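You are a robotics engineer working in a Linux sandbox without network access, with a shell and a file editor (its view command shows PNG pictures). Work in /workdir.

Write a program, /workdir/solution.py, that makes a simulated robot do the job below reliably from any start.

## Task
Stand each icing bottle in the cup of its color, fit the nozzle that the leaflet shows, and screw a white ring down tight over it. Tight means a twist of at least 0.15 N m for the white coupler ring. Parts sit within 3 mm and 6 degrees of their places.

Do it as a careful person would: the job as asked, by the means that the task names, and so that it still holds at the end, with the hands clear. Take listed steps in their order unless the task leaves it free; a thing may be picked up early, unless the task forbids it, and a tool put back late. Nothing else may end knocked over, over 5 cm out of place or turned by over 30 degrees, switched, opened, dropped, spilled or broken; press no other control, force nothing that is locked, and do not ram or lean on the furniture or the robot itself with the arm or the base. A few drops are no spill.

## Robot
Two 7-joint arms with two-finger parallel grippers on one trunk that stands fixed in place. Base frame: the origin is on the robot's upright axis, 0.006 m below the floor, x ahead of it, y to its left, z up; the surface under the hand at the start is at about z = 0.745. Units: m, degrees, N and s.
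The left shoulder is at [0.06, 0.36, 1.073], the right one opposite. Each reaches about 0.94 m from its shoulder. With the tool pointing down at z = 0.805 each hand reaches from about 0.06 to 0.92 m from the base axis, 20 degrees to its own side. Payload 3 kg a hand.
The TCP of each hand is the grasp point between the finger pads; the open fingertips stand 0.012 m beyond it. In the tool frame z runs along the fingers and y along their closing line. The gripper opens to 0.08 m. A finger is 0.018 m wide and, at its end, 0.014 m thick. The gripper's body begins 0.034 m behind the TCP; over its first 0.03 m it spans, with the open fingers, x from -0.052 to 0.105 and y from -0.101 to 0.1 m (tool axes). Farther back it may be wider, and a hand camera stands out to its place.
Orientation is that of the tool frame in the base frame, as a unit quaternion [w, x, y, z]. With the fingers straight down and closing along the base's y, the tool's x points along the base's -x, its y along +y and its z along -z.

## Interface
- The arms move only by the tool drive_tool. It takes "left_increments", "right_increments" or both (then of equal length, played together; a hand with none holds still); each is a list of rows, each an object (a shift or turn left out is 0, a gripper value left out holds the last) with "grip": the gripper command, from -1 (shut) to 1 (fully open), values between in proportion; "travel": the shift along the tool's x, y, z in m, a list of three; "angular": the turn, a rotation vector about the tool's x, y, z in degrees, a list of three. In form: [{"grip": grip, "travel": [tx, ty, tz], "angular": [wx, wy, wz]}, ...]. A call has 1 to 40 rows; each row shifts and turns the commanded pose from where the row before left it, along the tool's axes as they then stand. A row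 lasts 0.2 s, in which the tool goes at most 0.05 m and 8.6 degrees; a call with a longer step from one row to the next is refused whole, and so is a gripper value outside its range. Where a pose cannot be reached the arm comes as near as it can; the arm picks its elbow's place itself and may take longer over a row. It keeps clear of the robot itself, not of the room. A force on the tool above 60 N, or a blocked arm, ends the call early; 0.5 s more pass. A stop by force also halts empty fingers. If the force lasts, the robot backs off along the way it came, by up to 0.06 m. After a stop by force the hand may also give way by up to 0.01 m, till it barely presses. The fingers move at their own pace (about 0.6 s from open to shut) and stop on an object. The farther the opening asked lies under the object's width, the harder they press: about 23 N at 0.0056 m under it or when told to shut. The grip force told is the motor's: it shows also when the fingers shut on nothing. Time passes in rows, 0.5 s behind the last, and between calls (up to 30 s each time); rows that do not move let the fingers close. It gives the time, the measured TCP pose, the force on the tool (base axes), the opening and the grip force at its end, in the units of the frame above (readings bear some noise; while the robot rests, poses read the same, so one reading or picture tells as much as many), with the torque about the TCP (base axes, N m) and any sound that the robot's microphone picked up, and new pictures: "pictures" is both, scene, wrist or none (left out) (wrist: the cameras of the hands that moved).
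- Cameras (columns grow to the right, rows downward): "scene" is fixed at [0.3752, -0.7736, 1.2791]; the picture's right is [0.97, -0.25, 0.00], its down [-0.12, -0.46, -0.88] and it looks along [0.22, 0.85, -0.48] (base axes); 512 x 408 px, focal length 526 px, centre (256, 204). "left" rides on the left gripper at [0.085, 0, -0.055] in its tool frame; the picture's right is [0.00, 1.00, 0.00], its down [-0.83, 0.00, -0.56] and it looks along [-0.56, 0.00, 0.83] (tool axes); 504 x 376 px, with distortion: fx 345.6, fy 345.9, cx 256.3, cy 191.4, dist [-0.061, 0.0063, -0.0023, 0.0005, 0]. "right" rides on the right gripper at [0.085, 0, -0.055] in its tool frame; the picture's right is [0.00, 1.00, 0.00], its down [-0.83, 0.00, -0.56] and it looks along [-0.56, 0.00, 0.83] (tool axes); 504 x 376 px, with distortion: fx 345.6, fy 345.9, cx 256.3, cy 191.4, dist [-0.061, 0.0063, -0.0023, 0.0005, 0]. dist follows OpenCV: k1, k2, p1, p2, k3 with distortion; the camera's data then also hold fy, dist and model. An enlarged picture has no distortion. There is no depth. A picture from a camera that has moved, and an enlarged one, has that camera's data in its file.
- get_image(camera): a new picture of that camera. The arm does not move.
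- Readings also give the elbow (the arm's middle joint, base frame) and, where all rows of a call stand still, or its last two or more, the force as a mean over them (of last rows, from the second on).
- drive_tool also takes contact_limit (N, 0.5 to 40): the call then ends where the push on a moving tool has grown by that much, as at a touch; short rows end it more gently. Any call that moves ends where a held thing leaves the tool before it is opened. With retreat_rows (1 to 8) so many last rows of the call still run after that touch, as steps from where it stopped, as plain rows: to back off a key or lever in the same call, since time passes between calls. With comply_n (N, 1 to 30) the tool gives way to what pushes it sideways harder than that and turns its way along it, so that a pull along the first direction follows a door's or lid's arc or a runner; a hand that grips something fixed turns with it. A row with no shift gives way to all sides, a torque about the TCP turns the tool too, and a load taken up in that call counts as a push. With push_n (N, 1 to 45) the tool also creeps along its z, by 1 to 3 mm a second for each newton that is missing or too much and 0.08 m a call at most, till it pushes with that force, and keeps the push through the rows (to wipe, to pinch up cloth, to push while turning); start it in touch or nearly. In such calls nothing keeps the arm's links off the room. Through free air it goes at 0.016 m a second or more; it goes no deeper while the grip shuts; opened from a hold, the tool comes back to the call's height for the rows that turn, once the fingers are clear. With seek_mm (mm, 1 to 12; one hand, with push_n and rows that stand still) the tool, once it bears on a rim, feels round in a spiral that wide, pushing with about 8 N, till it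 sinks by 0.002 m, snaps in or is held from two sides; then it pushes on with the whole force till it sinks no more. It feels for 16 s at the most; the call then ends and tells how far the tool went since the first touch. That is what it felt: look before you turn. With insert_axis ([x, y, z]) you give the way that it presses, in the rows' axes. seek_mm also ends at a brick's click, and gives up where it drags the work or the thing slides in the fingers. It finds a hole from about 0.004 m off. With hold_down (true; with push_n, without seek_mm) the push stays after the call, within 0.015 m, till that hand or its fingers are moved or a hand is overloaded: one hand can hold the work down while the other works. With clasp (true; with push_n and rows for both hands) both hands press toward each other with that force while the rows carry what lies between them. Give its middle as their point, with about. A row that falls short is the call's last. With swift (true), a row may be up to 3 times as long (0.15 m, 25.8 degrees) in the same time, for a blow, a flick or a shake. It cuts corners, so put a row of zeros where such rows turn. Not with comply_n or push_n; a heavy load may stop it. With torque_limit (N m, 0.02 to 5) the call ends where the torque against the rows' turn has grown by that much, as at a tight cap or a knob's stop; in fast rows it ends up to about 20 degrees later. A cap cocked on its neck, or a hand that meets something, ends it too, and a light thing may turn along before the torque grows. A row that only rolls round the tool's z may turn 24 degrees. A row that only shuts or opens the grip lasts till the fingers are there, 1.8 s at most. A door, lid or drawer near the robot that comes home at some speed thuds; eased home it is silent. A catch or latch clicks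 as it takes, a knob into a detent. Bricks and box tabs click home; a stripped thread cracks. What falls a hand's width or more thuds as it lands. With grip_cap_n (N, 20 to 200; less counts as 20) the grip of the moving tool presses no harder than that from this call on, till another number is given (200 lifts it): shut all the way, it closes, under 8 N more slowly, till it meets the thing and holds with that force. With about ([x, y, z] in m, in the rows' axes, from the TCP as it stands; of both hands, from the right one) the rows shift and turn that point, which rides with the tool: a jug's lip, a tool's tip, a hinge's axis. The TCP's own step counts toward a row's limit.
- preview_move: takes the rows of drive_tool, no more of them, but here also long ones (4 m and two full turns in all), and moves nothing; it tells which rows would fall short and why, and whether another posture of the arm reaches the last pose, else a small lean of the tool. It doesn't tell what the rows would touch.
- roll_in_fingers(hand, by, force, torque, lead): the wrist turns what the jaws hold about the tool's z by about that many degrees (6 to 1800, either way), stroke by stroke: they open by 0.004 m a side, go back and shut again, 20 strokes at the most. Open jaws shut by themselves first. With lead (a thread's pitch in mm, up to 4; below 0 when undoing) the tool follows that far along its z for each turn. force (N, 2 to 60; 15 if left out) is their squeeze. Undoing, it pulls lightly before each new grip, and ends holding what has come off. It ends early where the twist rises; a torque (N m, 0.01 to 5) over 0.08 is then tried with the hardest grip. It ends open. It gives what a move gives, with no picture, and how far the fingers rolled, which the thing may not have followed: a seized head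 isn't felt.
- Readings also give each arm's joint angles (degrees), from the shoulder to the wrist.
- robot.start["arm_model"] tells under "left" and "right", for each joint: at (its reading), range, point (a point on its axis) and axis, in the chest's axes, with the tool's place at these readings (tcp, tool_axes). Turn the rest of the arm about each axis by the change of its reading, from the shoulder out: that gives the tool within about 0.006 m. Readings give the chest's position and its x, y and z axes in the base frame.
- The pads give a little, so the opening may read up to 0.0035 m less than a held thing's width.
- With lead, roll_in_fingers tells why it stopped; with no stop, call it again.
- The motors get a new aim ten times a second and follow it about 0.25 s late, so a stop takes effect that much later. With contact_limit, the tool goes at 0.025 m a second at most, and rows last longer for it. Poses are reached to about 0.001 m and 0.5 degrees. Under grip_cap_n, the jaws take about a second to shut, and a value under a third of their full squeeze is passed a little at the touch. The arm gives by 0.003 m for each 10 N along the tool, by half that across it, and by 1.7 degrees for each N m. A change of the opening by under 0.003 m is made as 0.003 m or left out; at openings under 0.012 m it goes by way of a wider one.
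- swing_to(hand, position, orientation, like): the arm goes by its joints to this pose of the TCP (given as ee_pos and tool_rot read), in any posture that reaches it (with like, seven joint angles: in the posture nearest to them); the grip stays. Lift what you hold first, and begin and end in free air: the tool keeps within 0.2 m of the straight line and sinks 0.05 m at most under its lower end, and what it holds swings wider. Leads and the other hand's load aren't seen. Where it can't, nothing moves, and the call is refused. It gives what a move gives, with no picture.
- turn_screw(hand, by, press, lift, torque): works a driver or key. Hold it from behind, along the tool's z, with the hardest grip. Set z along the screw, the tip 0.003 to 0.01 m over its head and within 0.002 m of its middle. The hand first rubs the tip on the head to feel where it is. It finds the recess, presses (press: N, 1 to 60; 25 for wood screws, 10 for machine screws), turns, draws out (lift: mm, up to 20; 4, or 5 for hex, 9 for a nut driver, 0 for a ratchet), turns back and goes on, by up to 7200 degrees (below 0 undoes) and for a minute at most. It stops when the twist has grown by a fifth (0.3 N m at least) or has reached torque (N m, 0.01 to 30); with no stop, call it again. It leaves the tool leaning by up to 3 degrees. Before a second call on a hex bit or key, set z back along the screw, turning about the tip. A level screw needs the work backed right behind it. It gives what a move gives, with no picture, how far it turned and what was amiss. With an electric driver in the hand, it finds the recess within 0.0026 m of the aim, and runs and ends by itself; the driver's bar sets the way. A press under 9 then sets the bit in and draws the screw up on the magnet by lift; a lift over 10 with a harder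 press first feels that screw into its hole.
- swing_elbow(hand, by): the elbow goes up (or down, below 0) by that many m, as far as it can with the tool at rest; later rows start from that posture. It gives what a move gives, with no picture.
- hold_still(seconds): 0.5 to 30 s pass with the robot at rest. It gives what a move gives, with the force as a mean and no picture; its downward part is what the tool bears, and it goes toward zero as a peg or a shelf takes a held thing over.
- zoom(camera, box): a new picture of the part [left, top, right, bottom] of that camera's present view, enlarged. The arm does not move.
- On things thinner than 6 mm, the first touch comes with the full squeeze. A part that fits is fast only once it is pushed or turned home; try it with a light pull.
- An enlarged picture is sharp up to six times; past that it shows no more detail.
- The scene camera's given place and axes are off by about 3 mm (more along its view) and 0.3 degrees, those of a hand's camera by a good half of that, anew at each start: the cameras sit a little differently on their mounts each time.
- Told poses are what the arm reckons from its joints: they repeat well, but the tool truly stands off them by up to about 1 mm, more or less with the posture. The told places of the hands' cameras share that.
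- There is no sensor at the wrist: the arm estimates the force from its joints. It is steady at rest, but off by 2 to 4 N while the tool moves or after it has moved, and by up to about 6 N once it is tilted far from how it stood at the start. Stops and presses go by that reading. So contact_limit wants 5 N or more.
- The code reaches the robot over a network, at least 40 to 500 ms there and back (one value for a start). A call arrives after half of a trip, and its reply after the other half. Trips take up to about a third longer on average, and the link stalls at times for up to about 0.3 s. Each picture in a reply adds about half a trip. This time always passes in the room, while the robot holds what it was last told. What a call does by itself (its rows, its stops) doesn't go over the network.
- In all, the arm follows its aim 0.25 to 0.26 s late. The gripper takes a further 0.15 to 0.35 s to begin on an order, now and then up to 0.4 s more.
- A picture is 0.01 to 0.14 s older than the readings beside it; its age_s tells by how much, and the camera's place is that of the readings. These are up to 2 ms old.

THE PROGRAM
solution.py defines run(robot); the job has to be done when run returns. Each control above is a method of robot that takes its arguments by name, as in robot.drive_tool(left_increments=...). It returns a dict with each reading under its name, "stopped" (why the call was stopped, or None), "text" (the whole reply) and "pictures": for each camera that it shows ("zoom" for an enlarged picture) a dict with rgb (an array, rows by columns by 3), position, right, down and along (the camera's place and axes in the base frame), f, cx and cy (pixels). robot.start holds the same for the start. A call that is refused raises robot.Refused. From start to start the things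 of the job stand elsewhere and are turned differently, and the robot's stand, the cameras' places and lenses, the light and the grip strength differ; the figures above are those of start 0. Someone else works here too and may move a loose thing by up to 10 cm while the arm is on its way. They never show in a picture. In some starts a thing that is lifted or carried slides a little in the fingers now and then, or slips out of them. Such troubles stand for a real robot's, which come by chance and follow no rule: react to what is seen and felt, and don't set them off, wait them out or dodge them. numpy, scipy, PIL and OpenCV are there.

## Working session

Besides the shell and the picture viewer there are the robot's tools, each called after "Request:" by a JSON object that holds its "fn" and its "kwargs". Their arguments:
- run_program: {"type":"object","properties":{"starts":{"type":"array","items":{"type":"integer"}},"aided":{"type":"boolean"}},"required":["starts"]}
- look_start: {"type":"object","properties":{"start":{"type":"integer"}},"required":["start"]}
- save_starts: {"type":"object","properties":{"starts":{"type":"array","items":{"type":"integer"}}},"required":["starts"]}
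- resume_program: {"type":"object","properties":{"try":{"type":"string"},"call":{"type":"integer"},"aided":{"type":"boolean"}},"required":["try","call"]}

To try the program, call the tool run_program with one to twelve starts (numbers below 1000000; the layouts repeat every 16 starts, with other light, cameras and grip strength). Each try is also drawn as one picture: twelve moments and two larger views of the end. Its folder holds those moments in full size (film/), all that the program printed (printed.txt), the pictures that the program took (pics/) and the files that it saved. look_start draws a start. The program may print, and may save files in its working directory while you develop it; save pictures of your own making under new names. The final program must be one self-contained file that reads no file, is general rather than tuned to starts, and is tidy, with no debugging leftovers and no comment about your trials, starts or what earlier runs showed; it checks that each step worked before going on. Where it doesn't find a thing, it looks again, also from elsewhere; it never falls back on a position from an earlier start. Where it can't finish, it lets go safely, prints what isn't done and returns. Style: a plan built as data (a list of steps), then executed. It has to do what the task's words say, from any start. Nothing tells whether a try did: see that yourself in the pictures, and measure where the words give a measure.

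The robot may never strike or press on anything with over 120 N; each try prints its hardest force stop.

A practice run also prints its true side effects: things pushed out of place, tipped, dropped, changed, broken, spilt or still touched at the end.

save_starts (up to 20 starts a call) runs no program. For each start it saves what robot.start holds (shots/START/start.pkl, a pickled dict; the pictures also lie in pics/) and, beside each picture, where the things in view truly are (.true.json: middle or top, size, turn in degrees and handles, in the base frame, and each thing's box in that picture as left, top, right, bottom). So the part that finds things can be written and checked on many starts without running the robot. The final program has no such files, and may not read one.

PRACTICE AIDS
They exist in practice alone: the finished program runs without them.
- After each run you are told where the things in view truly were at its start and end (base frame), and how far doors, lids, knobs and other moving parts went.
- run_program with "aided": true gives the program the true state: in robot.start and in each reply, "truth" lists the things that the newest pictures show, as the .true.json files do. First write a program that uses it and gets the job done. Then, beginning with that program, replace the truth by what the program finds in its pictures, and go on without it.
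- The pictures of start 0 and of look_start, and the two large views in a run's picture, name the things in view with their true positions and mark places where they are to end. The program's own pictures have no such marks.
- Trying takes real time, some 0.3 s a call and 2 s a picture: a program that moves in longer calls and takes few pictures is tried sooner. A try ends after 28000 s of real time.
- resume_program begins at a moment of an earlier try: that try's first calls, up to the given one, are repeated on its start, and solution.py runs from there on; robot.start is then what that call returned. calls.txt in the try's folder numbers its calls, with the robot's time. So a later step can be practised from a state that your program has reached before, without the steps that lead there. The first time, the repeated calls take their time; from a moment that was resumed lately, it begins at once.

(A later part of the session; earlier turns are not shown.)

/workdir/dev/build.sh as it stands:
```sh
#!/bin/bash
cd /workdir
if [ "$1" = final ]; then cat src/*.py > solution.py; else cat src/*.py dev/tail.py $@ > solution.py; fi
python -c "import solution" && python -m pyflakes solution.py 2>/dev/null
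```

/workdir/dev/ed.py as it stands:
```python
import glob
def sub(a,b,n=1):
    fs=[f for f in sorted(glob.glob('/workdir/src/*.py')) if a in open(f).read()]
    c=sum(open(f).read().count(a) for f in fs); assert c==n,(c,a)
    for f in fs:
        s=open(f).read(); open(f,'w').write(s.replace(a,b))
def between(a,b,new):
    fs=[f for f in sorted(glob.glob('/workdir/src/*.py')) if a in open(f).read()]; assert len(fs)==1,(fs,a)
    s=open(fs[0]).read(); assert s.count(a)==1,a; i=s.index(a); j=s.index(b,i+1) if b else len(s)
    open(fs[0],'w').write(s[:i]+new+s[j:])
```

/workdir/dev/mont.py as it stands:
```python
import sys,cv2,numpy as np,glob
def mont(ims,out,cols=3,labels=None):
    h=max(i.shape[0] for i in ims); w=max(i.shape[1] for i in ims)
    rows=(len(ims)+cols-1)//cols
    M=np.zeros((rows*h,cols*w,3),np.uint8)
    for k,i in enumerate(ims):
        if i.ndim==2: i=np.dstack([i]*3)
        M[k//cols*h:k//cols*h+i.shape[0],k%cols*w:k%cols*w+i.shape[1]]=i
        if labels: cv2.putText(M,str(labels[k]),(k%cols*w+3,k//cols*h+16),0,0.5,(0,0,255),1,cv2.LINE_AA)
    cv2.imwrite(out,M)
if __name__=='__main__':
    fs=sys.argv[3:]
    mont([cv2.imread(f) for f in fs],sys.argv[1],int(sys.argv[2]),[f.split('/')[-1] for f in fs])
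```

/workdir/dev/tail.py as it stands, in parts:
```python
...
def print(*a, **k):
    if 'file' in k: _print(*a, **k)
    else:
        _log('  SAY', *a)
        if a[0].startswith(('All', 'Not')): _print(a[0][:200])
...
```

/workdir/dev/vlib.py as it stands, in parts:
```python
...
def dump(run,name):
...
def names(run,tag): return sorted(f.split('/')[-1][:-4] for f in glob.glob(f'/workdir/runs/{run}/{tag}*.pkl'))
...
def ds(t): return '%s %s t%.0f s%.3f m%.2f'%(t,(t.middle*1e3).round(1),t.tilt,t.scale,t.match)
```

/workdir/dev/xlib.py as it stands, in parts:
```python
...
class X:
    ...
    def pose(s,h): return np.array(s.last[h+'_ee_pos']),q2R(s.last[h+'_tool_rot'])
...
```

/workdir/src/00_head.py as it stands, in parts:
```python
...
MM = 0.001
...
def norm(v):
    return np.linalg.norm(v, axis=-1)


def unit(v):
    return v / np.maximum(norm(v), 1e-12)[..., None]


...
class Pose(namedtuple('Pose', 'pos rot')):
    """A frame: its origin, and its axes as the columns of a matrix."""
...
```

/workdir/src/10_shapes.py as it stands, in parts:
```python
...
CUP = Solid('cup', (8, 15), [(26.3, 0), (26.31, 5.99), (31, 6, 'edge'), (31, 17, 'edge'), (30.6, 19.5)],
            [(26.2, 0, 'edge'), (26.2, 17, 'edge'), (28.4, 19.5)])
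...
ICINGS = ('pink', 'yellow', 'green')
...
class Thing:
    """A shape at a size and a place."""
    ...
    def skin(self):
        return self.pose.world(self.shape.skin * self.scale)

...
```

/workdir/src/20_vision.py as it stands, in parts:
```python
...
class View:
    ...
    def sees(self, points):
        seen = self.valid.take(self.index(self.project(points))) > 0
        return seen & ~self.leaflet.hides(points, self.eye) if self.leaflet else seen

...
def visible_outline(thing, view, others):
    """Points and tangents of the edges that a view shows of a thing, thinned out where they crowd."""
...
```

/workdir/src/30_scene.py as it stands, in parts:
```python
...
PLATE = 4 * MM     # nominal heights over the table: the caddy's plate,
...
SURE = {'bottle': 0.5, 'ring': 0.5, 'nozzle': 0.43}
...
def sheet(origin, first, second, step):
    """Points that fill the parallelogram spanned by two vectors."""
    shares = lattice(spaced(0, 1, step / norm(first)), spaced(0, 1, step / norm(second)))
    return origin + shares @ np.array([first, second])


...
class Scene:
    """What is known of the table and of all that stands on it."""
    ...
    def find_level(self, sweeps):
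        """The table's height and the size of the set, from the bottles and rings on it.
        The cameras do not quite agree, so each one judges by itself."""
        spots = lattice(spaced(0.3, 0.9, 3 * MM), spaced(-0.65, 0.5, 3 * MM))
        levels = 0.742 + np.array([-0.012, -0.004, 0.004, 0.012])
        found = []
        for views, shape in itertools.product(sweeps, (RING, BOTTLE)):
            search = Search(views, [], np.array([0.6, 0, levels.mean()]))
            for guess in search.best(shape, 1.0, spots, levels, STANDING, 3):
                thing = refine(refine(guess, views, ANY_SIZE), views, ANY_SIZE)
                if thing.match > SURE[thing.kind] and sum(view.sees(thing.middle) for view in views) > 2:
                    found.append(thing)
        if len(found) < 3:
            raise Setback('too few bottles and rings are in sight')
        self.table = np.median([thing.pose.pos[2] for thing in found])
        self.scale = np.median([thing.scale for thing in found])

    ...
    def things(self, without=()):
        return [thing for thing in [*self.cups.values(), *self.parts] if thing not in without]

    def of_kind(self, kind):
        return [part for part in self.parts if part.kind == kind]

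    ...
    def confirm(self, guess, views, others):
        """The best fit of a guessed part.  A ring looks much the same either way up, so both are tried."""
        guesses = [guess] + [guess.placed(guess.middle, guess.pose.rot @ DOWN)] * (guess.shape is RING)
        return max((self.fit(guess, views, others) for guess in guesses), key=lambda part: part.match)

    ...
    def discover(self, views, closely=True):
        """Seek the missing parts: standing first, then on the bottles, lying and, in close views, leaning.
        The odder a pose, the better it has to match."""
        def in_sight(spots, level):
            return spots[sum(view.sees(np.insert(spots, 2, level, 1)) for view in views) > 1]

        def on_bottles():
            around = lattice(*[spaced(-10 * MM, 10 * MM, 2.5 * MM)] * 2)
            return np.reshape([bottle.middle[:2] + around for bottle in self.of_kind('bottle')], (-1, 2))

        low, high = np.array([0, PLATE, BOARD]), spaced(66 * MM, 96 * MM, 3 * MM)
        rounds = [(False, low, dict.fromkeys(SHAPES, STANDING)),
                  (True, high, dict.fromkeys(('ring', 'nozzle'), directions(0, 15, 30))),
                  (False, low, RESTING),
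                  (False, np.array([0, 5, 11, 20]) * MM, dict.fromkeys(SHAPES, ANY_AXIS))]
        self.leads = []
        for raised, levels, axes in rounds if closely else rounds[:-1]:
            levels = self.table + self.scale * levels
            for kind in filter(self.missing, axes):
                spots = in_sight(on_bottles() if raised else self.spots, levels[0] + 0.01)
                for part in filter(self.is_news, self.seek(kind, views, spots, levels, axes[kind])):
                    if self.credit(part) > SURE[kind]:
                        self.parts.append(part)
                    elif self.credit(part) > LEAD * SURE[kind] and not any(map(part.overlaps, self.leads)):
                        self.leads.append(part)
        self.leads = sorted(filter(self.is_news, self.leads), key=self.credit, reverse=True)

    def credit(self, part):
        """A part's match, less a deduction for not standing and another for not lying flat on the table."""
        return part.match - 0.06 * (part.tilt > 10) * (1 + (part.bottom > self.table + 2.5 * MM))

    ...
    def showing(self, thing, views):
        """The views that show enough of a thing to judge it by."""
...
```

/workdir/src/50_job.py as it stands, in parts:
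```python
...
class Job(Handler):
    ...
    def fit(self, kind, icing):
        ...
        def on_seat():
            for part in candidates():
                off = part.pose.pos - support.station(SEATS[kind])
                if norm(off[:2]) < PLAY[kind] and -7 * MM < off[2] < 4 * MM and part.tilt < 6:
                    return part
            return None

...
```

```bash
cd /workdir/dev; cat > r14.py <<'E'
import vlib
from vlib import *
run='034_start166'
for n in names(run,'upd')[::2]:
    V,S,d=dump(run,n)
    for t in S.of_kind('bottle'):
        W=S.showing(t,V); oth=S.things([t])
        if np.mean([norm(v.eye-t.middle) for v in V])<0.3:
            print(n,ds(t),len(W),['%d/%d %.2f'%(len(visible_outline(t,v,oth)[0]),len(visible_outline(t,v,[])[0]),v.sees(t.skin[::10]).mean()) for v in V], len(W)>1 and ds(S.confirm(t,W,oth)))
E
python r14.py | head -40
```

```text
upd017 yellow bottle [710.9 266.7 786. ] t0 s1.072 m0.78 0 ['45/45 0.21', '38/38 0.09'] False
upd017 green bottle [513.2 220.4 785.9] t0 s1.072 m0.74 0 ['0/0 0.00', '19/19 0.07'] False
upd021 yellow bottle [710.9 266.7 786. ] t0 s1.072 m0.78 0 ['0/0 0.00', '0/0 0.00'] False
upd021 green bottle [513.2 220.4 785.9] t0 s1.072 m0.74 0 ['0/0 0.00', '0/0 0.00'] False
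upd027 pink bottle [613.6 333.4 785.6] t0 s1.072 m0.81 2 ['317/317 1.00', '320/320 1.00'] pink bottle [614.3 333.8 786.1] t0 s1.072 m0.85
upd027 yellow bottle [710.9 266.7 786. ] t0 s1.072 m0.78 0 ['178/178 0.74', '140/140 0.63'] False
upd027 green bottle [513.2 220.4 785.9] t0 s1.072 m0.74 0 ['0/0 0.00', '84/84 0.33'] False
upd034 yellow bottle [712.2 266.5 785.7] t0 s1.072 m0.69 0 ['18/23 0.04', '35/35 0.06'] False
upd034 green bottle [513.9 219.6 784.7] t0 s1.072 m0.61 1 ['88/88 0.38', '231/231 1.00'] False
upd034 pink bottle [600.8 332.8 785.5] t0 s1.072 m0.81 2 ['315/315 1.00', '320/320 1.00'] pink bottle [600.4 332.7 786.2] t0 s1.072 m0.86
upd041 yellow bottle [712.2 266.5 785.7] t0 s1.072 m0.69 2 ['321/321 1.00', '319/319 1.00'] yellow bottle [711.6 266.8 786.1] t0 s1.072 m0.85
upd041 green bottle [513.9 219.6 784.7] t0 s1.072 m0.61 0 ['0/0 0.00', '68/68 0.49'] False
upd041 pink bottle [637.5 182.1 790.8] t0 s1.072 m0.78 1 ['107/130 0.56', '118/168 0.89'] False
upd048 green bottle [513.9 219.6 784.7] t0 s1.072 m0.61 2 ['316/316 1.00', '318/318 1.00'] green bottle [514.1 220.7 786. ] t0 s1.072 m0.82
upd048 pink bottle [637.3 182.2 790.5] t0 s1.072 m0.81 0 ['70/122 0.53', '40/95 0.40'] False
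upd048 yellow bottle [660.7  93.9 790.4] t0 s1.072 m0.79 0 ['26/62 0.29', '0/19 0.03'] False
upd055 green bottle [683.7   5.6 790.4] t0 s1.072 m0.78 0 ['0/0 0.00', '28/42 0.16'] False
upd061 pink bottle [637.3 182.2 790.5] t0 s1.072 m0.81 0 ['0/0 0.00', '16/32 0.15'] False
upd061 yellow bottle [660.5  94.2 790.8] t0 s1.072 m0.80 0 ['83/83 0.25', '50/102 0.59'] False
upd061 green bottle [683.7   5.6 790.4] t0 s1.072 m0.78 0 ['0/0 0.00', '35/75 0.24'] False
upd068 pink bottle [637.3 182.2 790.5] t0 s1.072 m0.81 0 ['110/110 0.31', '59/112 0.44'] False
upd068 yellow bottle [660.5  94.2 790.8] t0 s1.072 m0.80 0 ['0/0 0.00', '40/90 0.54'] False
upd068 green bottle [683.7   5.6 790.4] t0 s1.072 m0.78 0 ['0/0 0.00', '20/43 0.23'] False
upd075 pink bottle [637.9 182.2 791.1] t0 s1.072 m0.80 0 ['41/90 0.64', '61/81 0.26'] False
upd075 yellow bottle [660.9  93.9 790.3] t0 s1.072 m0.74 0 ['57/112 0.45', '114/168 0.71'] False
upd075 green bottle [683.7   5.6 790.4] t0 s1.072 m0.78 0 ['47/89 0.43', '27/67 0.25'] False
upd082 pink bottle [637.9 182.2 791.1] t0 s1.072 m0.80 0 ['0/0 0.00', '0/0 0.00'] False
upd082 yellow bottle [660.7  93.9 790.3] t0 s1.072 m0.79 0 ['0/0 0.00', '0/0 0.00'] False
upd082 green bottle [683.8   5.3 790.3] t0 s1.072 m0.71 0 ['0/0 0.00', '0/0 0.00'] False
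upd089 green bottle [683.8   5.3 790.3] t0 s1.072 m0.71 0 ['31/57 0.43', '0/0 0.00'] False
upd096 pink bottle [637.9 182.2 791.1] t0 s1.072 m0.80 1 ['62/163 0.99', '0/0 0.00'] False
upd096 yellow bottle [660.7  93.9 790.3] t0 s1.072 m0.79 1 ['110/215 1.00', '112/232 0.82'] False
upd096 green bottle [683.8   5.3 790.3] t0 s1.072 m0.71 2 ['132/255 1.00', '142/256 1.00'] green bottle [683.1   4.7 791.4] t0 s1.072 m0.79
upd103 pink bottle [637.9 182.2 791.1] t0 s1.072 m0.80 1 ['89/266 1.00', '68/267 1.00'] False
upd103 yellow bottle [660.7  93.9 790.3] t0 s1.072 m0.79 2 ['126/230 1.00', '146/275 1.00'] yellow bottle [661.   93.8 790.4] t0 s1.072 m0.74
upd103 green bottle [683.    4.8 791.4] t0 s1.072 m0.80 0 ['27/77 0.47', '6/34 0.10'] False
upd107 yellow bottle [661.   93.7 790.2] t0 s1.072 m0.74 0 ['0/0 0.00', '0/0 0.00'] False
upd107 green bottle [683.    4.8 791.4] t0 s1.072 m0.80 0 ['85/144 0.56', '83/144 0.64'] False
upd114 pink bottle [638.1 182.9 790.5] t0 s1.072 m0.80 1 ['24/137 0.40', '70/175 0.86'] False
upd114 yellow bottle [661.3  94.4 789.6] t0 s1.072 m0.80 0 ['77/274 1.00', '71/273 1.00'] False
```

```bash
cd /workdir/dev; python - <<'E'
from ed import *
sub("if self.credit(part) > SURE[kind]:","if self.credit(part) > SURE[kind] and self.showing(part, views):")
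E
cd ..; for r in runs/03[47]* runs/043*; do echo -n "$(basename $r) $(( ${r##*start} % 16 )): "; cat $r/printed.txt $r/log.txt 2>/dev/null | grep -o "took [0-9.-]*" | cut -c6- | tr '\n' ' '; echo; done | sort -k2 -n; cat dev/sum.sh
```

```text
034_start160 0: 0.25 0.30 0.31 
037_start208 0: 0.33 0.26 0.30 
034_start145 1: 0.17 0.28 0.27 0.26 
034_start161 1: 0.32 0.38 0.33 
034_start177 1: 0.20 0.28 0.27 
037_start209 1: 0.30 0.33 0.25 
037_start210 2: 0.28 0.37 0.40 
037_start211 3: 0.46 0.42 0.40 
043_start212 4: 0.27 0.32 0.33 
034_start165 5: 0.20 0.26 0.33 
043_start213 5: 0.31 0.41 0.34 
034_start166 6: 0.30 0.36 0.35 
043_start214 6: 0.31 0.40 0.42 
034_start167 7: 0.45 0.37 0.36 
043_start215 7: 0.36 0.41 0.32 0.37 0.31 0.35 0.27 0.27 
037_start200 8: 0.54 0.36 0.49 
043_start216 8: 0.20 0.27 0.31 
034_start169 9: 0.39 0.34 0.41 
037_start201 9: 0.38 0.42 0.27 
043_start217 9: 
034_start170 10: 0.43 0.41 0.45 
037_start202 10: 0.36 0.23 0.26 
043_start218 10: 0.22 
034_start171 11: 0.49 0.41 0.46 
037_start203 11: 0.28 0.21 0.24 
043_start219 11: 0.20 0.24 0.19 
037_start204 12: 0.24 0.24 0.26 
043_start220 12: 0.23 0.24 0.27 
034_start173 13: 0.41 0.44 0.38 
037_start205 13: 0.34 0.34 0.50 
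043_start221 13: 0.31 0.34 0.35 
037_start206 14: 0.30 0.44 0.45 
043_start222 14: 0.28 0.32 0.31 
034_start159 15: 0.49 0.36 0.44 
037_start207 15: 0.32 0.30 0.35 
043_start223 15: 0.13 0.33 0.27 0.26 
#!/bin/bash
# events of note
for d in /workdir/runs/$1*; do r=$(basename $d); echo "## $r ey $(grep -h ' drive l \| swing l ' $d/log.txt | grep -o 'ey [0-9.]*' | sort | tail -1 | cut -c4-) pics $(grep -c '  pic' $d/log.txt) T $(grep TWIST $d/log.txt | awk '{print $NF}' | tr '\n' ' ') wr $(grep -c WRIGGLE $d/log.txt) slid $(grep -c SLID $d/log.txt)"
grep 'SETBACK\|LOST\|NEW\|== search\|Traceback\|heard\|leant' $d/log.txt | sed 's/ drive.*!!//; s/ hold_.*!!//; s/  */ /g' | cut -d' ' -f2,5- | cut -c1-${3:-105} | head -${2:-12}; done
```

```bash
cd /workdir/dev; ls e*.py; cat e_neck.py | head -30; grep get_image ../runs/043_start215/calls.txt | sed -n '100,117p' | tr '\n' ';'; cat ../runs/043_start215/printed.txt | head -5
```

```text
e1.py
e10.py
e11.py
e2.py
e20.py
e3.py
e30.py
e31.py
e32.py
e33.py
e3b.py
e4.py
e5.py
e6.py
e7.py
e8.py
e9.py
e_bottles.py
e_neck.py
ed.py
elb.py
_mp = make_plan
def make_plan(job): return _mp(job)[:8]
_pick = Job.pick_up; _ups = {'pink bottle': (35, 0), 'yellow bottle': (24, 60), 'green bottle': (37, 50), 'gold nozzle': (24, 40)}
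def _pu(s, part, hold):
    _pick(s, part, hold)
    if str(part) in _ups:
        up, lift = _ups.pop(str(part)); a = s.arm
        a.grip(hold.opening); a.move(a.tool.shifted(up * MM * Z)); a.grip(0)
        if lift: a.move(a.tool.shifted(lift * MM * Z))
        raise Setback('test')
Job.pick_up = _pu
434 656.2 s get_image;436 660.7 s get_image;542 807.0 s get_image;544 811.4 s get_image;548 815.8 s get_image;552 822.1 s get_image;558 832.2 s get_image;562 839.6 s get_image;574 858.8 s get_image;576 863.4 s get_image;578 864.5 s get_image;580 869.0 s get_image;585 874.2 s get_image;591 883.6 s get_image;594 886.6 s get_image;606 902.5 s get_image;608 906.9 s get_image;703 1037.2 s get_image;stand the yellow bottle in its cup: the yellow bottle slipped out of the fingers
put a ring on the pink bottle: stopped in row 4 (left hand): the held thing left the tool; the commanded pose is now the measured one
empty the hand: the white ring slipped out of the fingers
the ring on the pink bottle took 0.36 N m
the ring on the yellow bottle took 0.41 N m
```

```bash
cd /workdir/dev; python - <<'E'
from ed import *
sub("and -7 * MM < off[2] < 4 * MM and","and -12 * MM < off[2] < 4 * MM and")
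E
awk 'length>110' ../src/*.py; ./build.sh
```

```text
RISES = {'bottle': (0, 4), 'nozzle': (0, 5, 12, 18, 22, 26), 'ring': (0, -3, 4, -7)}  # mm over the usual grasp
```

Request:
{"fn": "resume_program", "kwargs": {"try": "043_start215", "call": 576, "aided": true}}

```text
start 215: the program ran to its end; ended at 1096 s after 179 calls; force stops 0; side effects: none; picture: runs/046_start215/film.png
truly, at the start (base frame, m): pink icing bottle middle [0.448, 0.348, 0.781], turned -123.0 degrees; gold star nozzle middle [0.805, 0.194, 0.757], turned -135.0 degrees; yellow icing bottle middle [0.725, 0.298, 0.781], turned -6.0 degrees; silver round nozzle middle [0.77, -0.158, 0.757], turned 149.0 degrees; green icing bottle middle [0.695, 0.376, 0.781], turned -172.0 degrees; blue ribbon nozzle middle [0.707, -0.165, 0.757], turned -41.0 degrees; white coupler ring middle [0.798, 0.041, 0.743], turned -32.0 degrees; white coupler ring middle [0.586, 0.019, 0.743], turned 102.0 degrees; white coupler ring middle [0.675, -0.319, 0.743], turned -148.0 degrees
truly, at the end (base frame, m): pink icing bottle middle [0.657, 0.194, 0.785], turned -51.0 degrees; gold star nozzle middle [0.657, 0.193, 0.844], turned -49.0 degrees; yellow icing bottle middle [0.681, 0.106, 0.785], turned 45.0 degrees; silver round nozzle middle [0.681, 0.107, 0.844], turned 149.0 degrees; green icing bottle middle [0.702, 0.017, 0.785], turned 159.0 degrees; blue ribbon nozzle middle [0.702, 0.018, 0.844], turned -27.0 degrees; white coupler ring middle [0.657, 0.194, 0.819], turned -120.0 degrees; white coupler ring middle [0.584, 0.023, 0.743], turned 33.0 degrees; white coupler ring middle [0.675, -0.319, 0.743], turned -148.0 degrees
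Not done: look over the table; read the leaflet; find all the parts; clear the caddy; stand the pink bottle in its cup; stand the yellow bottle in its cup; stand the green bottle in its cup; fit the n
```

```bash
cd /workdir; grep -v "    drive\|    hold\|    swing\|    pic" runs/046_start215/log.txt | head -20
```

```text
   2    0.0     1 == survey
  31  898.6     3   SETBACK too few bottles and rings are in sight
  31  898.6     3   SAY look over the table: too few bottles and rings are in sight
  31  898.6     3 == recover
  32  903.0     3 == survey
  60  938.3     5   SETBACK too few bottles and rings are in sight
  60  938.3     5   SAY look over the table: too few bottles and rings are in sight
  60  938.3     5 == recover
  61  942.7     5 == survey
  89  975.1     7   SETBACK too few bottles and rings are in sight
  89  975.1     7   SAY look over the table: too few bottles and rings are in sight
  89  975.1     7 == recover
  90  979.3     7 == survey
 118 1015.2     9   SETBACK too few bottles and rings are in sight
 118 1015.2     9   SAY look over the table: too few bottles and rings are in sight
 118 1015.2     9 == recover
 119 1019.5     9 == survey
 147 1050.3    11   SETBACK too few bottles and rings are in sight
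 147 1050.3    11   SAY look over the table: too few bottles and rings are in sight
 147 1050.3    11 == recover
```

```bash
cd /workdir/dev; python - <<'E'
from ed import *
sub("        if len(found) < 3:","        if len(found) < 2:")
sub("""RISES = {'bottle': (0, 4), 'nozzle': (0, 5, 12, 18, 22, 26), 'ring': (0, -3, 4, -7)}  # mm over the usual grasp""",
"""RISES = {'bottle': (0, 4), 'nozzle': (0, 5, 12, 18, 22, 26), 'ring': (0, -3, 4, -7)}  # of the grasp, in mm""")
E
cat > e_lvl.py <<'E'
def _fl(s, sweeps): s.table, s.scale = 0.7352, 1.0756
Scene.find_level = _fl
def _fc(self, views):
    row = [Thing(CUP, self.scale, Pose(np.array([x, y, self.table + PLATE * self.scale]), np.eye(3))) for x, y in ((0.6575, 0.194), (0.6805, 0.106), (0.703, 0.018))]
    self.cups = {name: replace(cup, colour=name, seated=True, fast=True) for name, cup in zip(ICINGS, row)}
    along = unit(row[2].middle - row[0].middle)
    length, width = 0.3 * self.scale * along, 0.09 * self.scale * np.cross(Z, along)
    self.fixtures = [sheet(row[1].pose.pos - (length + width) / 2, length, width, 4 * MM)]
Scene.find_caddy = _fc
E
./build.sh dev/e_lvl.py
```

```text
(no output)
```

Request:
{"fn": "resume_program", "kwargs": {"try": "043_start215", "call": 576, "aided": true}}

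```text
start 215: the program ran to its end; ended at 3018 s after 900 calls; force stops 1, the hardest at 80 N; side effects: none; picture: runs/047_start215/film.png
truly, at the start (base frame, m): pink icing bottle middle [0.448, 0.348, 0.781], turned -123.0 degrees; gold star nozzle middle [0.805, 0.194, 0.757], turned -135.0 degrees; yellow icing bottle middle [0.725, 0.298, 0.781], turned -6.0 degrees; silver round nozzle middle [0.77, -0.158, 0.757], turned 149.0 degrees; green icing bottle middle [0.695, 0.376, 0.781], turned -172.0 degrees; blue ribbon nozzle middle [0.707, -0.165, 0.757], turned -41.0 degrees; white coupler ring middle [0.798, 0.041, 0.743], turned -32.0 degrees; white coupler ring middle [0.586, 0.019, 0.743], turned 102.0 degrees; white coupler ring middle [0.675, -0.319, 0.743], turned -148.0 degrees
truly, at the end (base frame, m): pink icing bottle middle [0.657, 0.194, 0.785], turned -50.0 degrees; gold star nozzle middle [0.657, 0.194, 0.844], turned 7.0 degrees; yellow icing bottle middle [0.68, 0.105, 0.785], turned 163.0 degrees; silver round nozzle middle [0.68, 0.104, 0.844], turned -17.0 degrees; green icing bottle middle [0.702, 0.017, 0.785], turned 160.0 degrees; blue ribbon nozzle middle [0.703, 0.017, 0.844], turned 30.0 degrees; white coupler ring middle [0.657, 0.194, 0.819], turned -119.0 degrees; white coupler ring middle [0.68, 0.105, 0.819], turned 21.0 degrees; white coupler ring middle [0.702, 0.017, 0.827], turned -117.0 degrees; nozzle peg board middle [0.829, -0.114, 0.744], turned -75.0 degrees; leaflet middle [0.993, 0.247, 0.87], turned -87.0 degrees
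CRASH ol(**increments, **options))
                        ~~~~~~~~~~~~~~~~~~~~~^^^^^^^^^^^^^^^^^^^^^^^^^
  File "solution.py", line 1896, in f
    if _S['pics'] > 260: raise RuntimeError('too many pictures')
                         ^^^^^^^^^^^^^^^^^^^^^^^^^^^^^^^^^^^^^^^
RuntimeError: too many pictures
```

```bash
cd /workdir; grep -v "    drive\|    hold\|    swing\|    pic\|  turn z\|  seen\|inhand" runs/047_start215/log.txt | sed 's/  */ /g' | cut -c1-170 | head -120; grep -n "stopped" runs/047_start215/log.txt | grep -v "touch\|contact" | cut -c1-330 | head -5
```

```text
 2 0.0 0 == survey
 31 894.6 13 LEADS ['green bottle [703. 18.5 787.1] t0 m0.47 err[1. 1.5 2.1]/0', 'pink bottle [660.9 195.7 795.3] t3 m0.34 err[ 3.9 1.7 10.3]/0']
 37 917.5 23 NEW 16 blue nozzle [702. 18.2 844.9] t0 m0.72 err[-0. 0.2 0.9]/0
 44 942.2 32 LOST 18 pink bottle [660.9 195.7 795.3] t3 m0.34 err[ 3.9 1.7 10.3]/0
 44 942.2 32 table 0.7352 scale 1.076 [array([ 0.4, -2.8, -2.6]), array([-0.7, -2. , 0.1])]
 44 942.2 32 has pink cup [657.6 194.4 750. ] t0 m0.63
 44 942.2 32 has yellow cup [680.9 105.5 750. ] t0 m0.60
 44 942.2 32 has green cup [702. 18.2 750. ] t0 m0.60
 44 942.2 32 has yellow bottle [681.5 106.7 786.1] t0 m0.57 err[0.5 0.7 1.1]/0
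 44 942.2 32 has white ring [585.5 23.8 743.9] t178 m0.77 err[1.5 0.8 0.9]/180
 44 942.2 32 has white ring [ 675.8 -317.1 743.2] t0 m0.75 err[0.8 1.9 0.2]/0
 44 942.2 32 has green bottle [702.4 18. 785.3] t0 m0.51 err[0.4 1. 0.3]/0
 44 942.2 32 has blue nozzle [702. 18.2 844.9] t0 m0.72 err[-0. 0.2 0.9]/0
 44 942.2 32 == read_leaflet
 47 957.9 33 leaflet {'pink': 'gold', 'yellow': 'silver', 'green': 'blue'}
 47 957.9 33 == take_stock
 51 964.5 44 NEW 21 silver nozzle [681.5 106.5 844.9] t0 m0.70 err[ 0.5 -0.5 0.9]/0
 59 1000.2 62 == search ['pink', 'white', 'gold']
 65 1015.2 83 LEADS ['white ring [ 812.7 -108.2 771. ] t104 m0.46 err[137.7 210.8 28. ]/0']
 72 1044.4 93 LOST 30 white ring [ 812.7 -108.2 771. ] t104 m0.46 err[137.7 210.8 28. ]/0
 72 1044.4 93 == survey
 105 1097.0 105 table 0.7352 scale 1.076 [array([ 0.4, -2.8, -2.6]), array([-0.7, -2. , 0.1])]
 105 1097.0 105 has pink cup [657.6 194.4 750. ] t0 m0.63
 105 1097.0 105 has yellow cup [680.9 106. 750. ] t0 m0.49
 105 1097.0 105 has green cup [703.9 17. 750. ] t0 m0.50
 105 1097.0 105 has yellow bottle [681.9 106.4 786.5] t0 m0.59 err[0.9 0.4 1.5]/0
 105 1097.0 105 has white ring [585.8 22.4 742. ] t179 m0.73 err[ 1.8 -0.6 -1. ]/180
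 105 1097.0 105 has white ring [ 675.8 -317.1 743.2] t0 m0.75 err[0.8 1.9 0.2]/0
 105 1097.0 105 has green bottle [704. 17.4 784.7] t5 m0.58 err[ 2. 0.4 -0.3]/0
 105 1097.0 105 has blue nozzle [702. 18.2 844.9] t0 m0.72 err[-0. 0.2 0.9]/0
 105 1097.0 105 has silver nozzle [682. 106.7 844. ] t0 m0.67 err[ 1. -0.3 -0. ]/0
 113 1122.2 124 LEADS ['white ring [726.8 71.6 772.7] t88 m0.46 err[ 69.8 -122.4 -46.3]/0', 'white ring [730.2 62.2 753. ] t93 m0.37 err[146.2 39.2 10. ]/180']
 119 1149.9 135 LOST 47 white ring [726.8 71.6 772.7] t88 m0.46 err[ 69.8 -122.4 -46.3]/0
 124 1168.4 148 LOST 49 white ring [730.2 62.2 753. ] t93 m0.37 err[146.2 39.2 10. ]/180
 139 1225.2 183 LEADS ['gold nozzle [690.6 338.9 761.8] t12 m0.41 err[ 33.6 145.9 -82.2]/0']
 143 1248.9 190 LOST 57 gold nozzle [690.6 338.9 761.8] t12 m0.41 err[ 33.6 145.9 -82.2]/0
 149 1263.4 211 LEADS ['pink bottle [657.5 193.2 779.3] t175 m0.57 err[ 0.5 -0.8 -5.7]/0', 'pink bottle [669.8 194.4 796.9] t166 m0.55 err[12.8 0.4 11.9]/0', 'gold nozzle
 153 1290.5 222 LOST 62 pink bottle [657.5 193.2 779.3] t175 m0.57 err[ 0.5 -0.8 -5.7]/0
 159 1309.2 233 LOST 64 pink bottle [669.8 194.4 796.9] t166 m0.55 err[12.8 0.4 11.9]/0
 163 1326.1 241 LOST 66 gold nozzle [601.7 196.9 763. ] t24 m0.38 err[-55.3 2.9 -81. ]/0
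 164 1336.5 241 SETBACK stopped in row 6 (left hand): the force on the tool passed its limit at 80 N (the readings are from after the stop); the commanded pose is now the
 164 1336.5 241 SAY find all the parts: stopped in row 6 (left hand): the force on the tool passed its limit at 80 N (the readings are from after the stop); the commanded
 164 1336.5 241 == recover
 165 1339.1 241 == take_stock
 177 1367.0 259 == search ['pink', 'white', 'gold']
 184 1382.5 280 LEADS ['white ring [879.9 280.1 764.1] t42 m0.44 err[218.9 79.1 -56.9]/7', 'white ring [805.1 -10.5 750.2] t45 m0.38 err[221.1 -33.5 7.2]/180']
 189 1411.1 283 LOST 75 white ring [879.9 280.1 764.1] t42 m0.44 err[218.9 79.1 -56.9]/7
 197 1425.8 293 LOST 77 white ring [805.1 -10.5 750.2] t45 m0.38 err[221.1 -33.5 7.2]/180
 204 1451.0 308 LEADS ['gold nozzle [806.4 272.9 761.1] t0 m0.30 err[143.4 68.9 -84.9]/7']
 208 1474.0 313 LOST 82 gold nozzle [806.4 272.9 761.1] t0 m0.30 err[143.4 68.9 -84.9]/7
 208 1474.0 313 == survey
 242 1522.0 323 table 0.7352 scale 1.076 [array([ 0.4, -2.8, -2.6]), array([-0.7, -2. , 0.1])]
 242 1522.0 323 has pink cup [657.1 193.7 750. ] t0 m0.52
 242 1522.0 323 has yellow cup [681.5 106. 750. ] t0 m0.44
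 242 1522.0 323 has green cup [703.6 16.8 750. ] t0 m0.54
 242 1522.0 323 has yellow bottle [681.3 106.7 786.4] t0 m0.70 err[0.3 0.7 1.4]/0
 242 1522.0 323 has white ring [585.3 23.1 743.9] t179 m0.73 err[1.3 0.1 0.9]/180
 242 1522.0 323 has white ring [ 675.8 -317.1 743.2] t0 m0.75 err[0.8 1.9 0.2]/0
 242 1522.0 323 has green bottle [704.1 17.1 785.1] t4 m0.56 err[2.1 0.1 0.1]/0
 242 1522.0 323 has blue nozzle [703.2 18.1 845.7] t0 m0.68 err[1.2 0.1 1.7]/0
 242 1522.0 323 has silver nozzle [681.3 106.9 844.9] t0 m0.70 err[ 0.3 -0.1 0.9]/0
 258 1579.3 360 LEADS ['white ring [884.2 252.7 761.4] t40 m0.43 err[223.2 51.7 -59.6]/7']
 264 1605.1 365 LOST 102 white ring [884.2 252.7 761.4] t40 m0.43 err[223.2 51.7 -59.6]/7
 270 1622.3 382 LEADS ['white ring [381.5 -45.7 754. ] t30 m0.54 err[-202.5 -68.7 11. ]/180', 'white ring [390.3 -34. 760.8] t30 m0.57 err[-193.7 -57. 17.8]/180']
 278 1649.7 384 LOST 107 white ring [381.5 -45.7 754. ] t30 m0.54 err[-202.5 -68.7 11. ]/180
 283 1658.5 387 LOST 109 white ring [390.3 -34. 760.8] t30 m0.57 err[-193.7 -57. 17.8]/180
 289 1671.3 406 LEADS ['pink bottle [650.7 200.7 791.9] t9 m0.62 err[-8.3 2.7 3.9]/7', 'pink bottle [671.7 193. 798.1] t166 m0.69 err[12.7 -5. 10.1]/7', 'gold nozzle [628
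 293 1695.8 415 LOST 114 pink bottle [650.7 200.7 791.9] t9 m0.62 err[-8.3 2.7 3.9]/7
 297 1710.6 426 LOST 116 pink bottle [671.7 193. 798.1] t166 m0.69 err[12.7 -5. 10.1]/7
 301 1726.5 435 LOST 118 gold nozzle [628.8 207.8 788.4] t10 m0.46 err[-28.2 13.8 -55.6]/0
 311 1760.2 449 LEADS ['white ring [884.6 374.5 770.4] t131 m0.50 err[227.6 180.5 -48.6]/0']
 315 1775.5 453 LOST 125 white ring [884.6 374.5 770.4] t131 m0.50 err[227.6 180.5 -48.6]/0
 319 1785.7 462 LEADS ['white ring [738.3 49.3 756.9] t95 m0.41 err[154.3 26.3 13.9]/180', 'white ring [ 824.7 -157.8 771.6] t29 m0.44 err[149.7 161.2 28.6]/0']
 326 1806.2 471 LOST 129 white ring [738.3 49.3 756.9] t95 m0.41 err[154.3 26.3 13.9]/180
 333 1831.1 480 LOST 131 white ring [ 824.7 -157.8 771.6] t29 m0.44 err[149.7 161.2 28.6]/0
 333 1831.1 480 == survey
 367 1883.4 491 table 0.7352 scale 1.076 [array([ 0.4, -2.8, -2.6]), array([-0.7, -2. , 0.1])]
 367 1883.4 491 has pink cup [657.1 193.8 750. ] t0 m0.52
 367 1883.4 491 has yellow cup [680. 105.6 750. ] t0 m0.61
 367 1883.4 491 has green cup [702.4 16.5 750. ] t0 m0.57
 367 1883.4 491 has yellow bottle [680.9 105.6 785.2] t0 m0.78 err[-0.1 -0.4 0.2]/0
 367 1883.4 491 has white ring [585.5 22.6 743.8] t179 m0.73 err[ 1.5 -0.4 0.8]/180
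 367 1883.4 491 has white ring [ 675.8 -317.1 743.2] t0 m0.75 err[0.8 1.9 0.2]/0
 367 1883.4 491 has green bottle [702.4 17.1 786.6] t0 m0.69 err[0.4 0.1 1.6]/0
 367 1883.4 491 has blue nozzle [703.1 18.2 845.5] t0 m0.67 err[1.1 0.2 1.5]/0
 367 1883.4 491 has silver nozzle [681.7 106.4 845.1] t0 m0.76 err[ 0.7 -0.6 1.1]/0
 367 1883.4 491 SETBACK no pink or white or gold part is to be seen
 367 1883.4 498 walled ['white ring', 'blue nozzle', 'silver nozzle']
 367 1883.4 498 == clear_caddy
 373 1910.5 508 PICK white ring right cost 24.19 pitch 150 lean 30 twist 115 open 71 at [580.8 23.7 754.7] tilt 180
 385 1942.0 508 PUT right cost 16.86 pitch 150 lean 60 twist 104 open 71 at [507.8 -55.8 760.9] tilt 90
 395 1955.5 508 lower 2.5 aim [-0.1 0.1] end [ 0.2 -0.1 2.5]
 405 1968.2 513 == clear_caddy
 410 1979.4 522 PICK blue nozzle right cost 4.27 pitch 0 lean 0 twist 106 open 54 at [702.2 18.4 837.9] tilt 0
 418 2000.4 522 PUT right cost 3.08 pitch 0 lean 0 twist 74 open 54 at [619.6 -56. 750.2] tilt 0
 423 2010.8 522 lower 7.3 aim [0.8 0.7] end [0.7 0.8 7.3]
 433 2022.2 528 == clear_caddy
 441 2044.5 539 PICK silver nozzle left cost 4.41 pitch 0 lean 0 twist 113 open 54 at [681.3 106.5 837.1] tilt 0
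 450 2067.7 539 PUT left cost 3.19 pitch 0 lean 0 twist 45 open 54 at [568.1 64.2 749.7] tilt 0
 457 2081.0 539 lower 0.1 aim [-0.2 -0. ] end [-0. 0. 0.1]
 467 2092.4 545 == fit bottle pink
 467 2092.4 545 == search ['pink']
 467 2092.4 545 == survey
 503 2141.1 557 LEADS ['pink bottle [659. 196.3 797.2] t2 m0.37 err[ 2. 2.3 12.2]/0']
 511 2166.8 567 LOST 175 pink bottle [659. 196.3 797.2] t2 m0.37 err[ 2. 2.3 12.2]/0
 511 2166.8 567 table 0.7352 scale 1.076 [array([ 0.4, -2.8, -2.6]), array([-0.7, -2. , 0.1])]
 511 2166.8 567 has pink cup [657.5 194.4 750. ] t0 m0.59
 511 2166.8 567 has yellow cup [680.8 105.5 750. ] t0 m0.62
 511 2166.8 567 has green cup [703.1 17.1 750. ] t0 m0.46
 511 2166.8 567 has yellow bottle [681.2 106.7 785.9] t0 m0.78 err[0.2 0.7 0.9]/0
 511 2166.8 567 has white ring [ 675.8 -317.1 743.2] t0 m0.75 err[0.8 1.9 0.2]/0
 511 2166.8 567 has green bottle [702.6 17.8 785.9] t0 m0.69 err[0.6 0.8 0.9]/0
 511 2166.8 567 has white ring [496.7 -45. 757.7] t91 m0.67 err[-0.3 0. 0.7]/90
 511 2166.8 567 has blue nozzle [619.8 -55.6 758.3] t0 m0.63 err[0.8 0.4 1.3]/0
 511 2166.8 567 has silver nozzle [568.1 64.5 758.3] t0 m0.69 err[ 0.1 -0.5 1.3]/0
 526 2217.7 603 LEADS ['white ring [883.2 259.1 761.7] t40 m0.44 err[226.2 65.1 -57.3]/0', 'pink bottle [657.8 194.6 779.9] t0 m0.30 err[ 0.8 0.6 -5.1]/0']
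 532 2247.5 608 LOST 182 white ring [883.2 259.1 761.7] t40 m0.44 err[226.2 65.1 -57.3]/0
 536 2259.6 616 LOST 184 pink bottle [657.8 194.6 779.9] t0 m0.30 err[ 0.8 0.6 -5.1]/0
 542 2277.4 633 LEADS ['white ring [368.3 -48.5 746.4] t149 m0.57 err[-128.7 -3.5 -10.6]/90']
 547 2303.1 635 LOST 189 white ring [368.3 -48.5 746.4] t149 m0.57 err[-128.7 -3.5 -10.6]/90
258: 164 1336.5   241     drive l 22  [0.6359, 0.2214, 0.8688] F [-0.2, -2.6, -1.0] Tz -0.26 w 0.0706 g 1.5 j [9, 24, 4, 116, 0, 41, -133] ey 0.32 !! stops so far: 1, the hardest at 80 N | stopped in row 6 (left hand): the force on the tool passed its limit at 80 N (the readings are from after the stop); the 
259: 164 1336.5   241   SETBACK stopped in row 6 (left hand): the force on the tool passed its limit at 80 N (the readings are from after the stop); the commanded pose is now the measured one
260: 164 1336.5   241   SAY find all the parts: stopped in row 6 (left hand): the force on the tool passed its limit at 80 N (the readings are from after the stop); the commanded pose is now the measured one
582: 395 1955.5   508     drive r 5 cl [0.508, -0.0559, 0.7634] F [1.0, 1.4, -0.4] Tz 0.51 w 0.0428 g 15.9 j [3, 48, 16, 104, 42, 68, 33] ey -0.32 !! stops so far: 1, the hardest at 80 N | stopped in row 3 (right hand): the force on the tool changed by as much as was asked; the commanded pose now lies on the 
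620: 423 2010.8   522     drive r 4 cl [0.6203, -0.0552, 0.7575] F [2.5, -0.9, 1.1] Tz 0.0 w 0.0265 g 17.2 j [24, 43, 3, 104, -5, 32, 31] ey -0.24 !! stops so far: 1, the hardest at 80 N | stopped in row 4 (right hand): the force on the tool changed by as much as was asked; the commanded pose now lies on the 
```

```bash
cd /workdir; grep -v "    drive\|    hold\|    swing\|    pic\|  turn z\|  seen\|inhand\|  has\|LEADS\|LOST" runs/047_start215/log.txt | sed 's/  */ /g' | cut -c1-150 | awk '$1>547' | head -50; grep "white ring" runs/047_start215/log.txt | grep "seen\|inhand" | awk '$1>367' | sed 's/  */ /g' | cut -c1-150 | head -12
```

```text
 590 2455.8 721 == survey
 624 2507.8 730 table 0.7352 scale 1.076 [array([ 0.4, -2.8, -2.6]), array([-0.7, -2. , 0.1])]
 624 2507.8 730 SETBACK no pink part is to be seen
 624 2507.8 730 SAY stand the pink bottle in its cup: no pink part is to be seen
 624 2507.8 730 == recover
 625 2519.3 730 == fit bottle yellow
 631 2532.8 740 == fit bottle green
 636 2550.0 747 == fit nozzle yellow
 643 2565.8 753 PICK silver nozzle left cost 1.16 pitch 0 lean 0 twist -45 open 54 at [567.8 64.8 749.8] tilt 0
 657 2596.0 753 PUT left cost 1.10 pitch 0 lean 0 twist -52 open 54 at [680.7 106.6 836.2] tilt 0
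 664 2604.9 753 lower 0.8 aim [0.4 0.7] end [ 0.3 -0.2 0.8]
 670 2613.0 762 == fit nozzle green
 678 2632.7 767 PICK blue nozzle right cost 1.21 pitch 0 lean 0 twist 44 open 54 at [619.4 -56.4 751.3] tilt 0
 690 2659.4 767 PUT right cost 1.15 pitch 0 lean 0 twist 30 open 54 at [702.8 17.8 837.4] tilt 0
 699 2670.8 768 lower 0.8 aim [-1.2 0.2] end [0.6 0.4 0.8]
 705 2678.7 778 == fit ring yellow
 713 2700.2 785 PICK white ring right cost 5.93 pitch 42 lean 48 twist -26 open 71 at [489.9 -38.8 763. ] tilt 90
 725 2724.8 785 PUT right cost 3.26 pitch 42 lean 32 twist -46 open 71 at [500.9 -51.2 757.6] tilt 10
 732 2735.3 785 lower 0.3 aim [0.2 0.2] end [0.2 0.1 0.3]
 740 2746.1 791 == fit ring yellow
 744 2757.4 797 PICK white ring left cost 0.72 pitch 0 lean 0 twist -43 open 71 at [499.3 -44.8 753.3] tilt 0
 755 2782.4 797 PUT left cost 0.74 pitch 0 lean 0 twist -52 open 71 at [680.2 106. 839.6] tilt 0
 762 2793.9 798 lower -2.2 aim [-0.4 -0.2] end [ 0.9 -0.4 -2.2]
 768 2801.9 807 == tighten yellow
 864 2950.4 807 TWIST 0.31
 870 2958.3 814 SAY the ring on the yellow bottle took 0.31 N m
 870 2958.3 814 == fit ring green
 877 2980.2 818 PICK white ring right cost 0.99 pitch 0 lean 0 twist -101 open 71 at [ 674.1 -318.4 757.3] tilt 0
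 886 2995.6 818 PUT right cost 0.31 pitch 0 lean 0 twist -105 open 71 at [702.3 17.9 842.8] tilt 0
 893 3007.2 818 lower -1.6 aim [-0.6 -0.9] end [-0. -0.7 -1.6]
 900 3017.6 826 == tighten green
 900 3017.6 826 Traceback (most recent call last):
 File "solution.py", line 1968, in run
 _run(_Robot(robot))
 ~~~~^^^^^^^^^^^^^^^
 File "solution.py", line 1874, in run
 setback = attempt(step.name, step.action)
 File "solution.py", line 1858, in attempt
 action()
 ~~~~~~^^
 File "solution.py", line 1916, in f
 r = g(s, *a, **k)
 File "solution.py", line 1802, in tighten
 self.travel(hover)
 ~~~~~~~~~~~^^^^^^^
 File "solution.py", line 1347, in travel
 arm.move(pose)
 ~~~~~~~~^^^^^^
 File "solution.py", line 1065, in move
 stopped = self.glide(goal, step)
 373 1910.5 504 seen 145 white ring [584.2 22.9 744. ] t180 m0.74 err[ 0.2 -0.1 1. ]/180 d [-1.2 0.1 0.2]
 385 1942.0 508 inhand0 white ring m0.78 d [0.2 0.8] size 0.970 true off [0.6 0.6 0.9] tilt 180
 405 1968.2 513 seen 149 white ring [496.7 -45. 757.7] t91 m0.67 err[-0.3 0. 0.7]/90 d [-3.6 3.1 -2.3]
 713 2700.2 781 seen 241 white ring [496.3 -45.2 758.4] t90 m0.74 err[-0.7 -0.2 1.4]/90 d [-0.4 -0.2 0.5]
 725 2724.8 785 inhand0 white ring m0.85 d [-0. 1.7] size 0.989 true off [-0.2 0.5 2.1] tilt 90
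 740 2746.1 791 seen 245 white ring [499.4 -44.8 744.2] t0 m0.76 err[-0.6 0.2 1.2]/0 d [-1.2 4.4 -3.8]
 744 2757.4 797 seen 247 white ring [499.3 -44.8 743.9] t0 m0.75 err[-0.7 0.2 0.9]/0 d [-0.1 -0.1 -0.3]
 755 2782.4 797 inhand0 white ring m0.72 d [-0.1 -0.1] size 0.982 true off [-0.5 0.2 0.8] tilt 0
 758 2785.8 798 inhand1 white ring m0.65 d [ 0.1 -1.5] size 0.987 true off [-0.7 -0.1 0.5] tilt 0
 768 2801.9 807 seen 252 white ring [680.7 106.8 828.1] t0 m0.78 err[ 0.7 -0.2 1.1]/0 d [-1.1 1.1 -0. ]
 870 2958.3 814 seen 254 white ring [680.1 105.2 819.8] t0 m0.77 err[0.1 0.2 0.8]/0 d [-0.6 -1.6 0.1]
 877 2980.2 817 seen 256 white ring [ 674.1 -318.4 743.9] t0 m0.76 err[-0.9 0.6 0.9]/0 d [-1.6 -1.3 0.7]
```

```bash
cd /workdir; sed -i 's/> 260: raise/> 330: raise/' dev/tail.py; dev/build.sh; awk 'length>110' src/*.py
```

```text
(no output)
```

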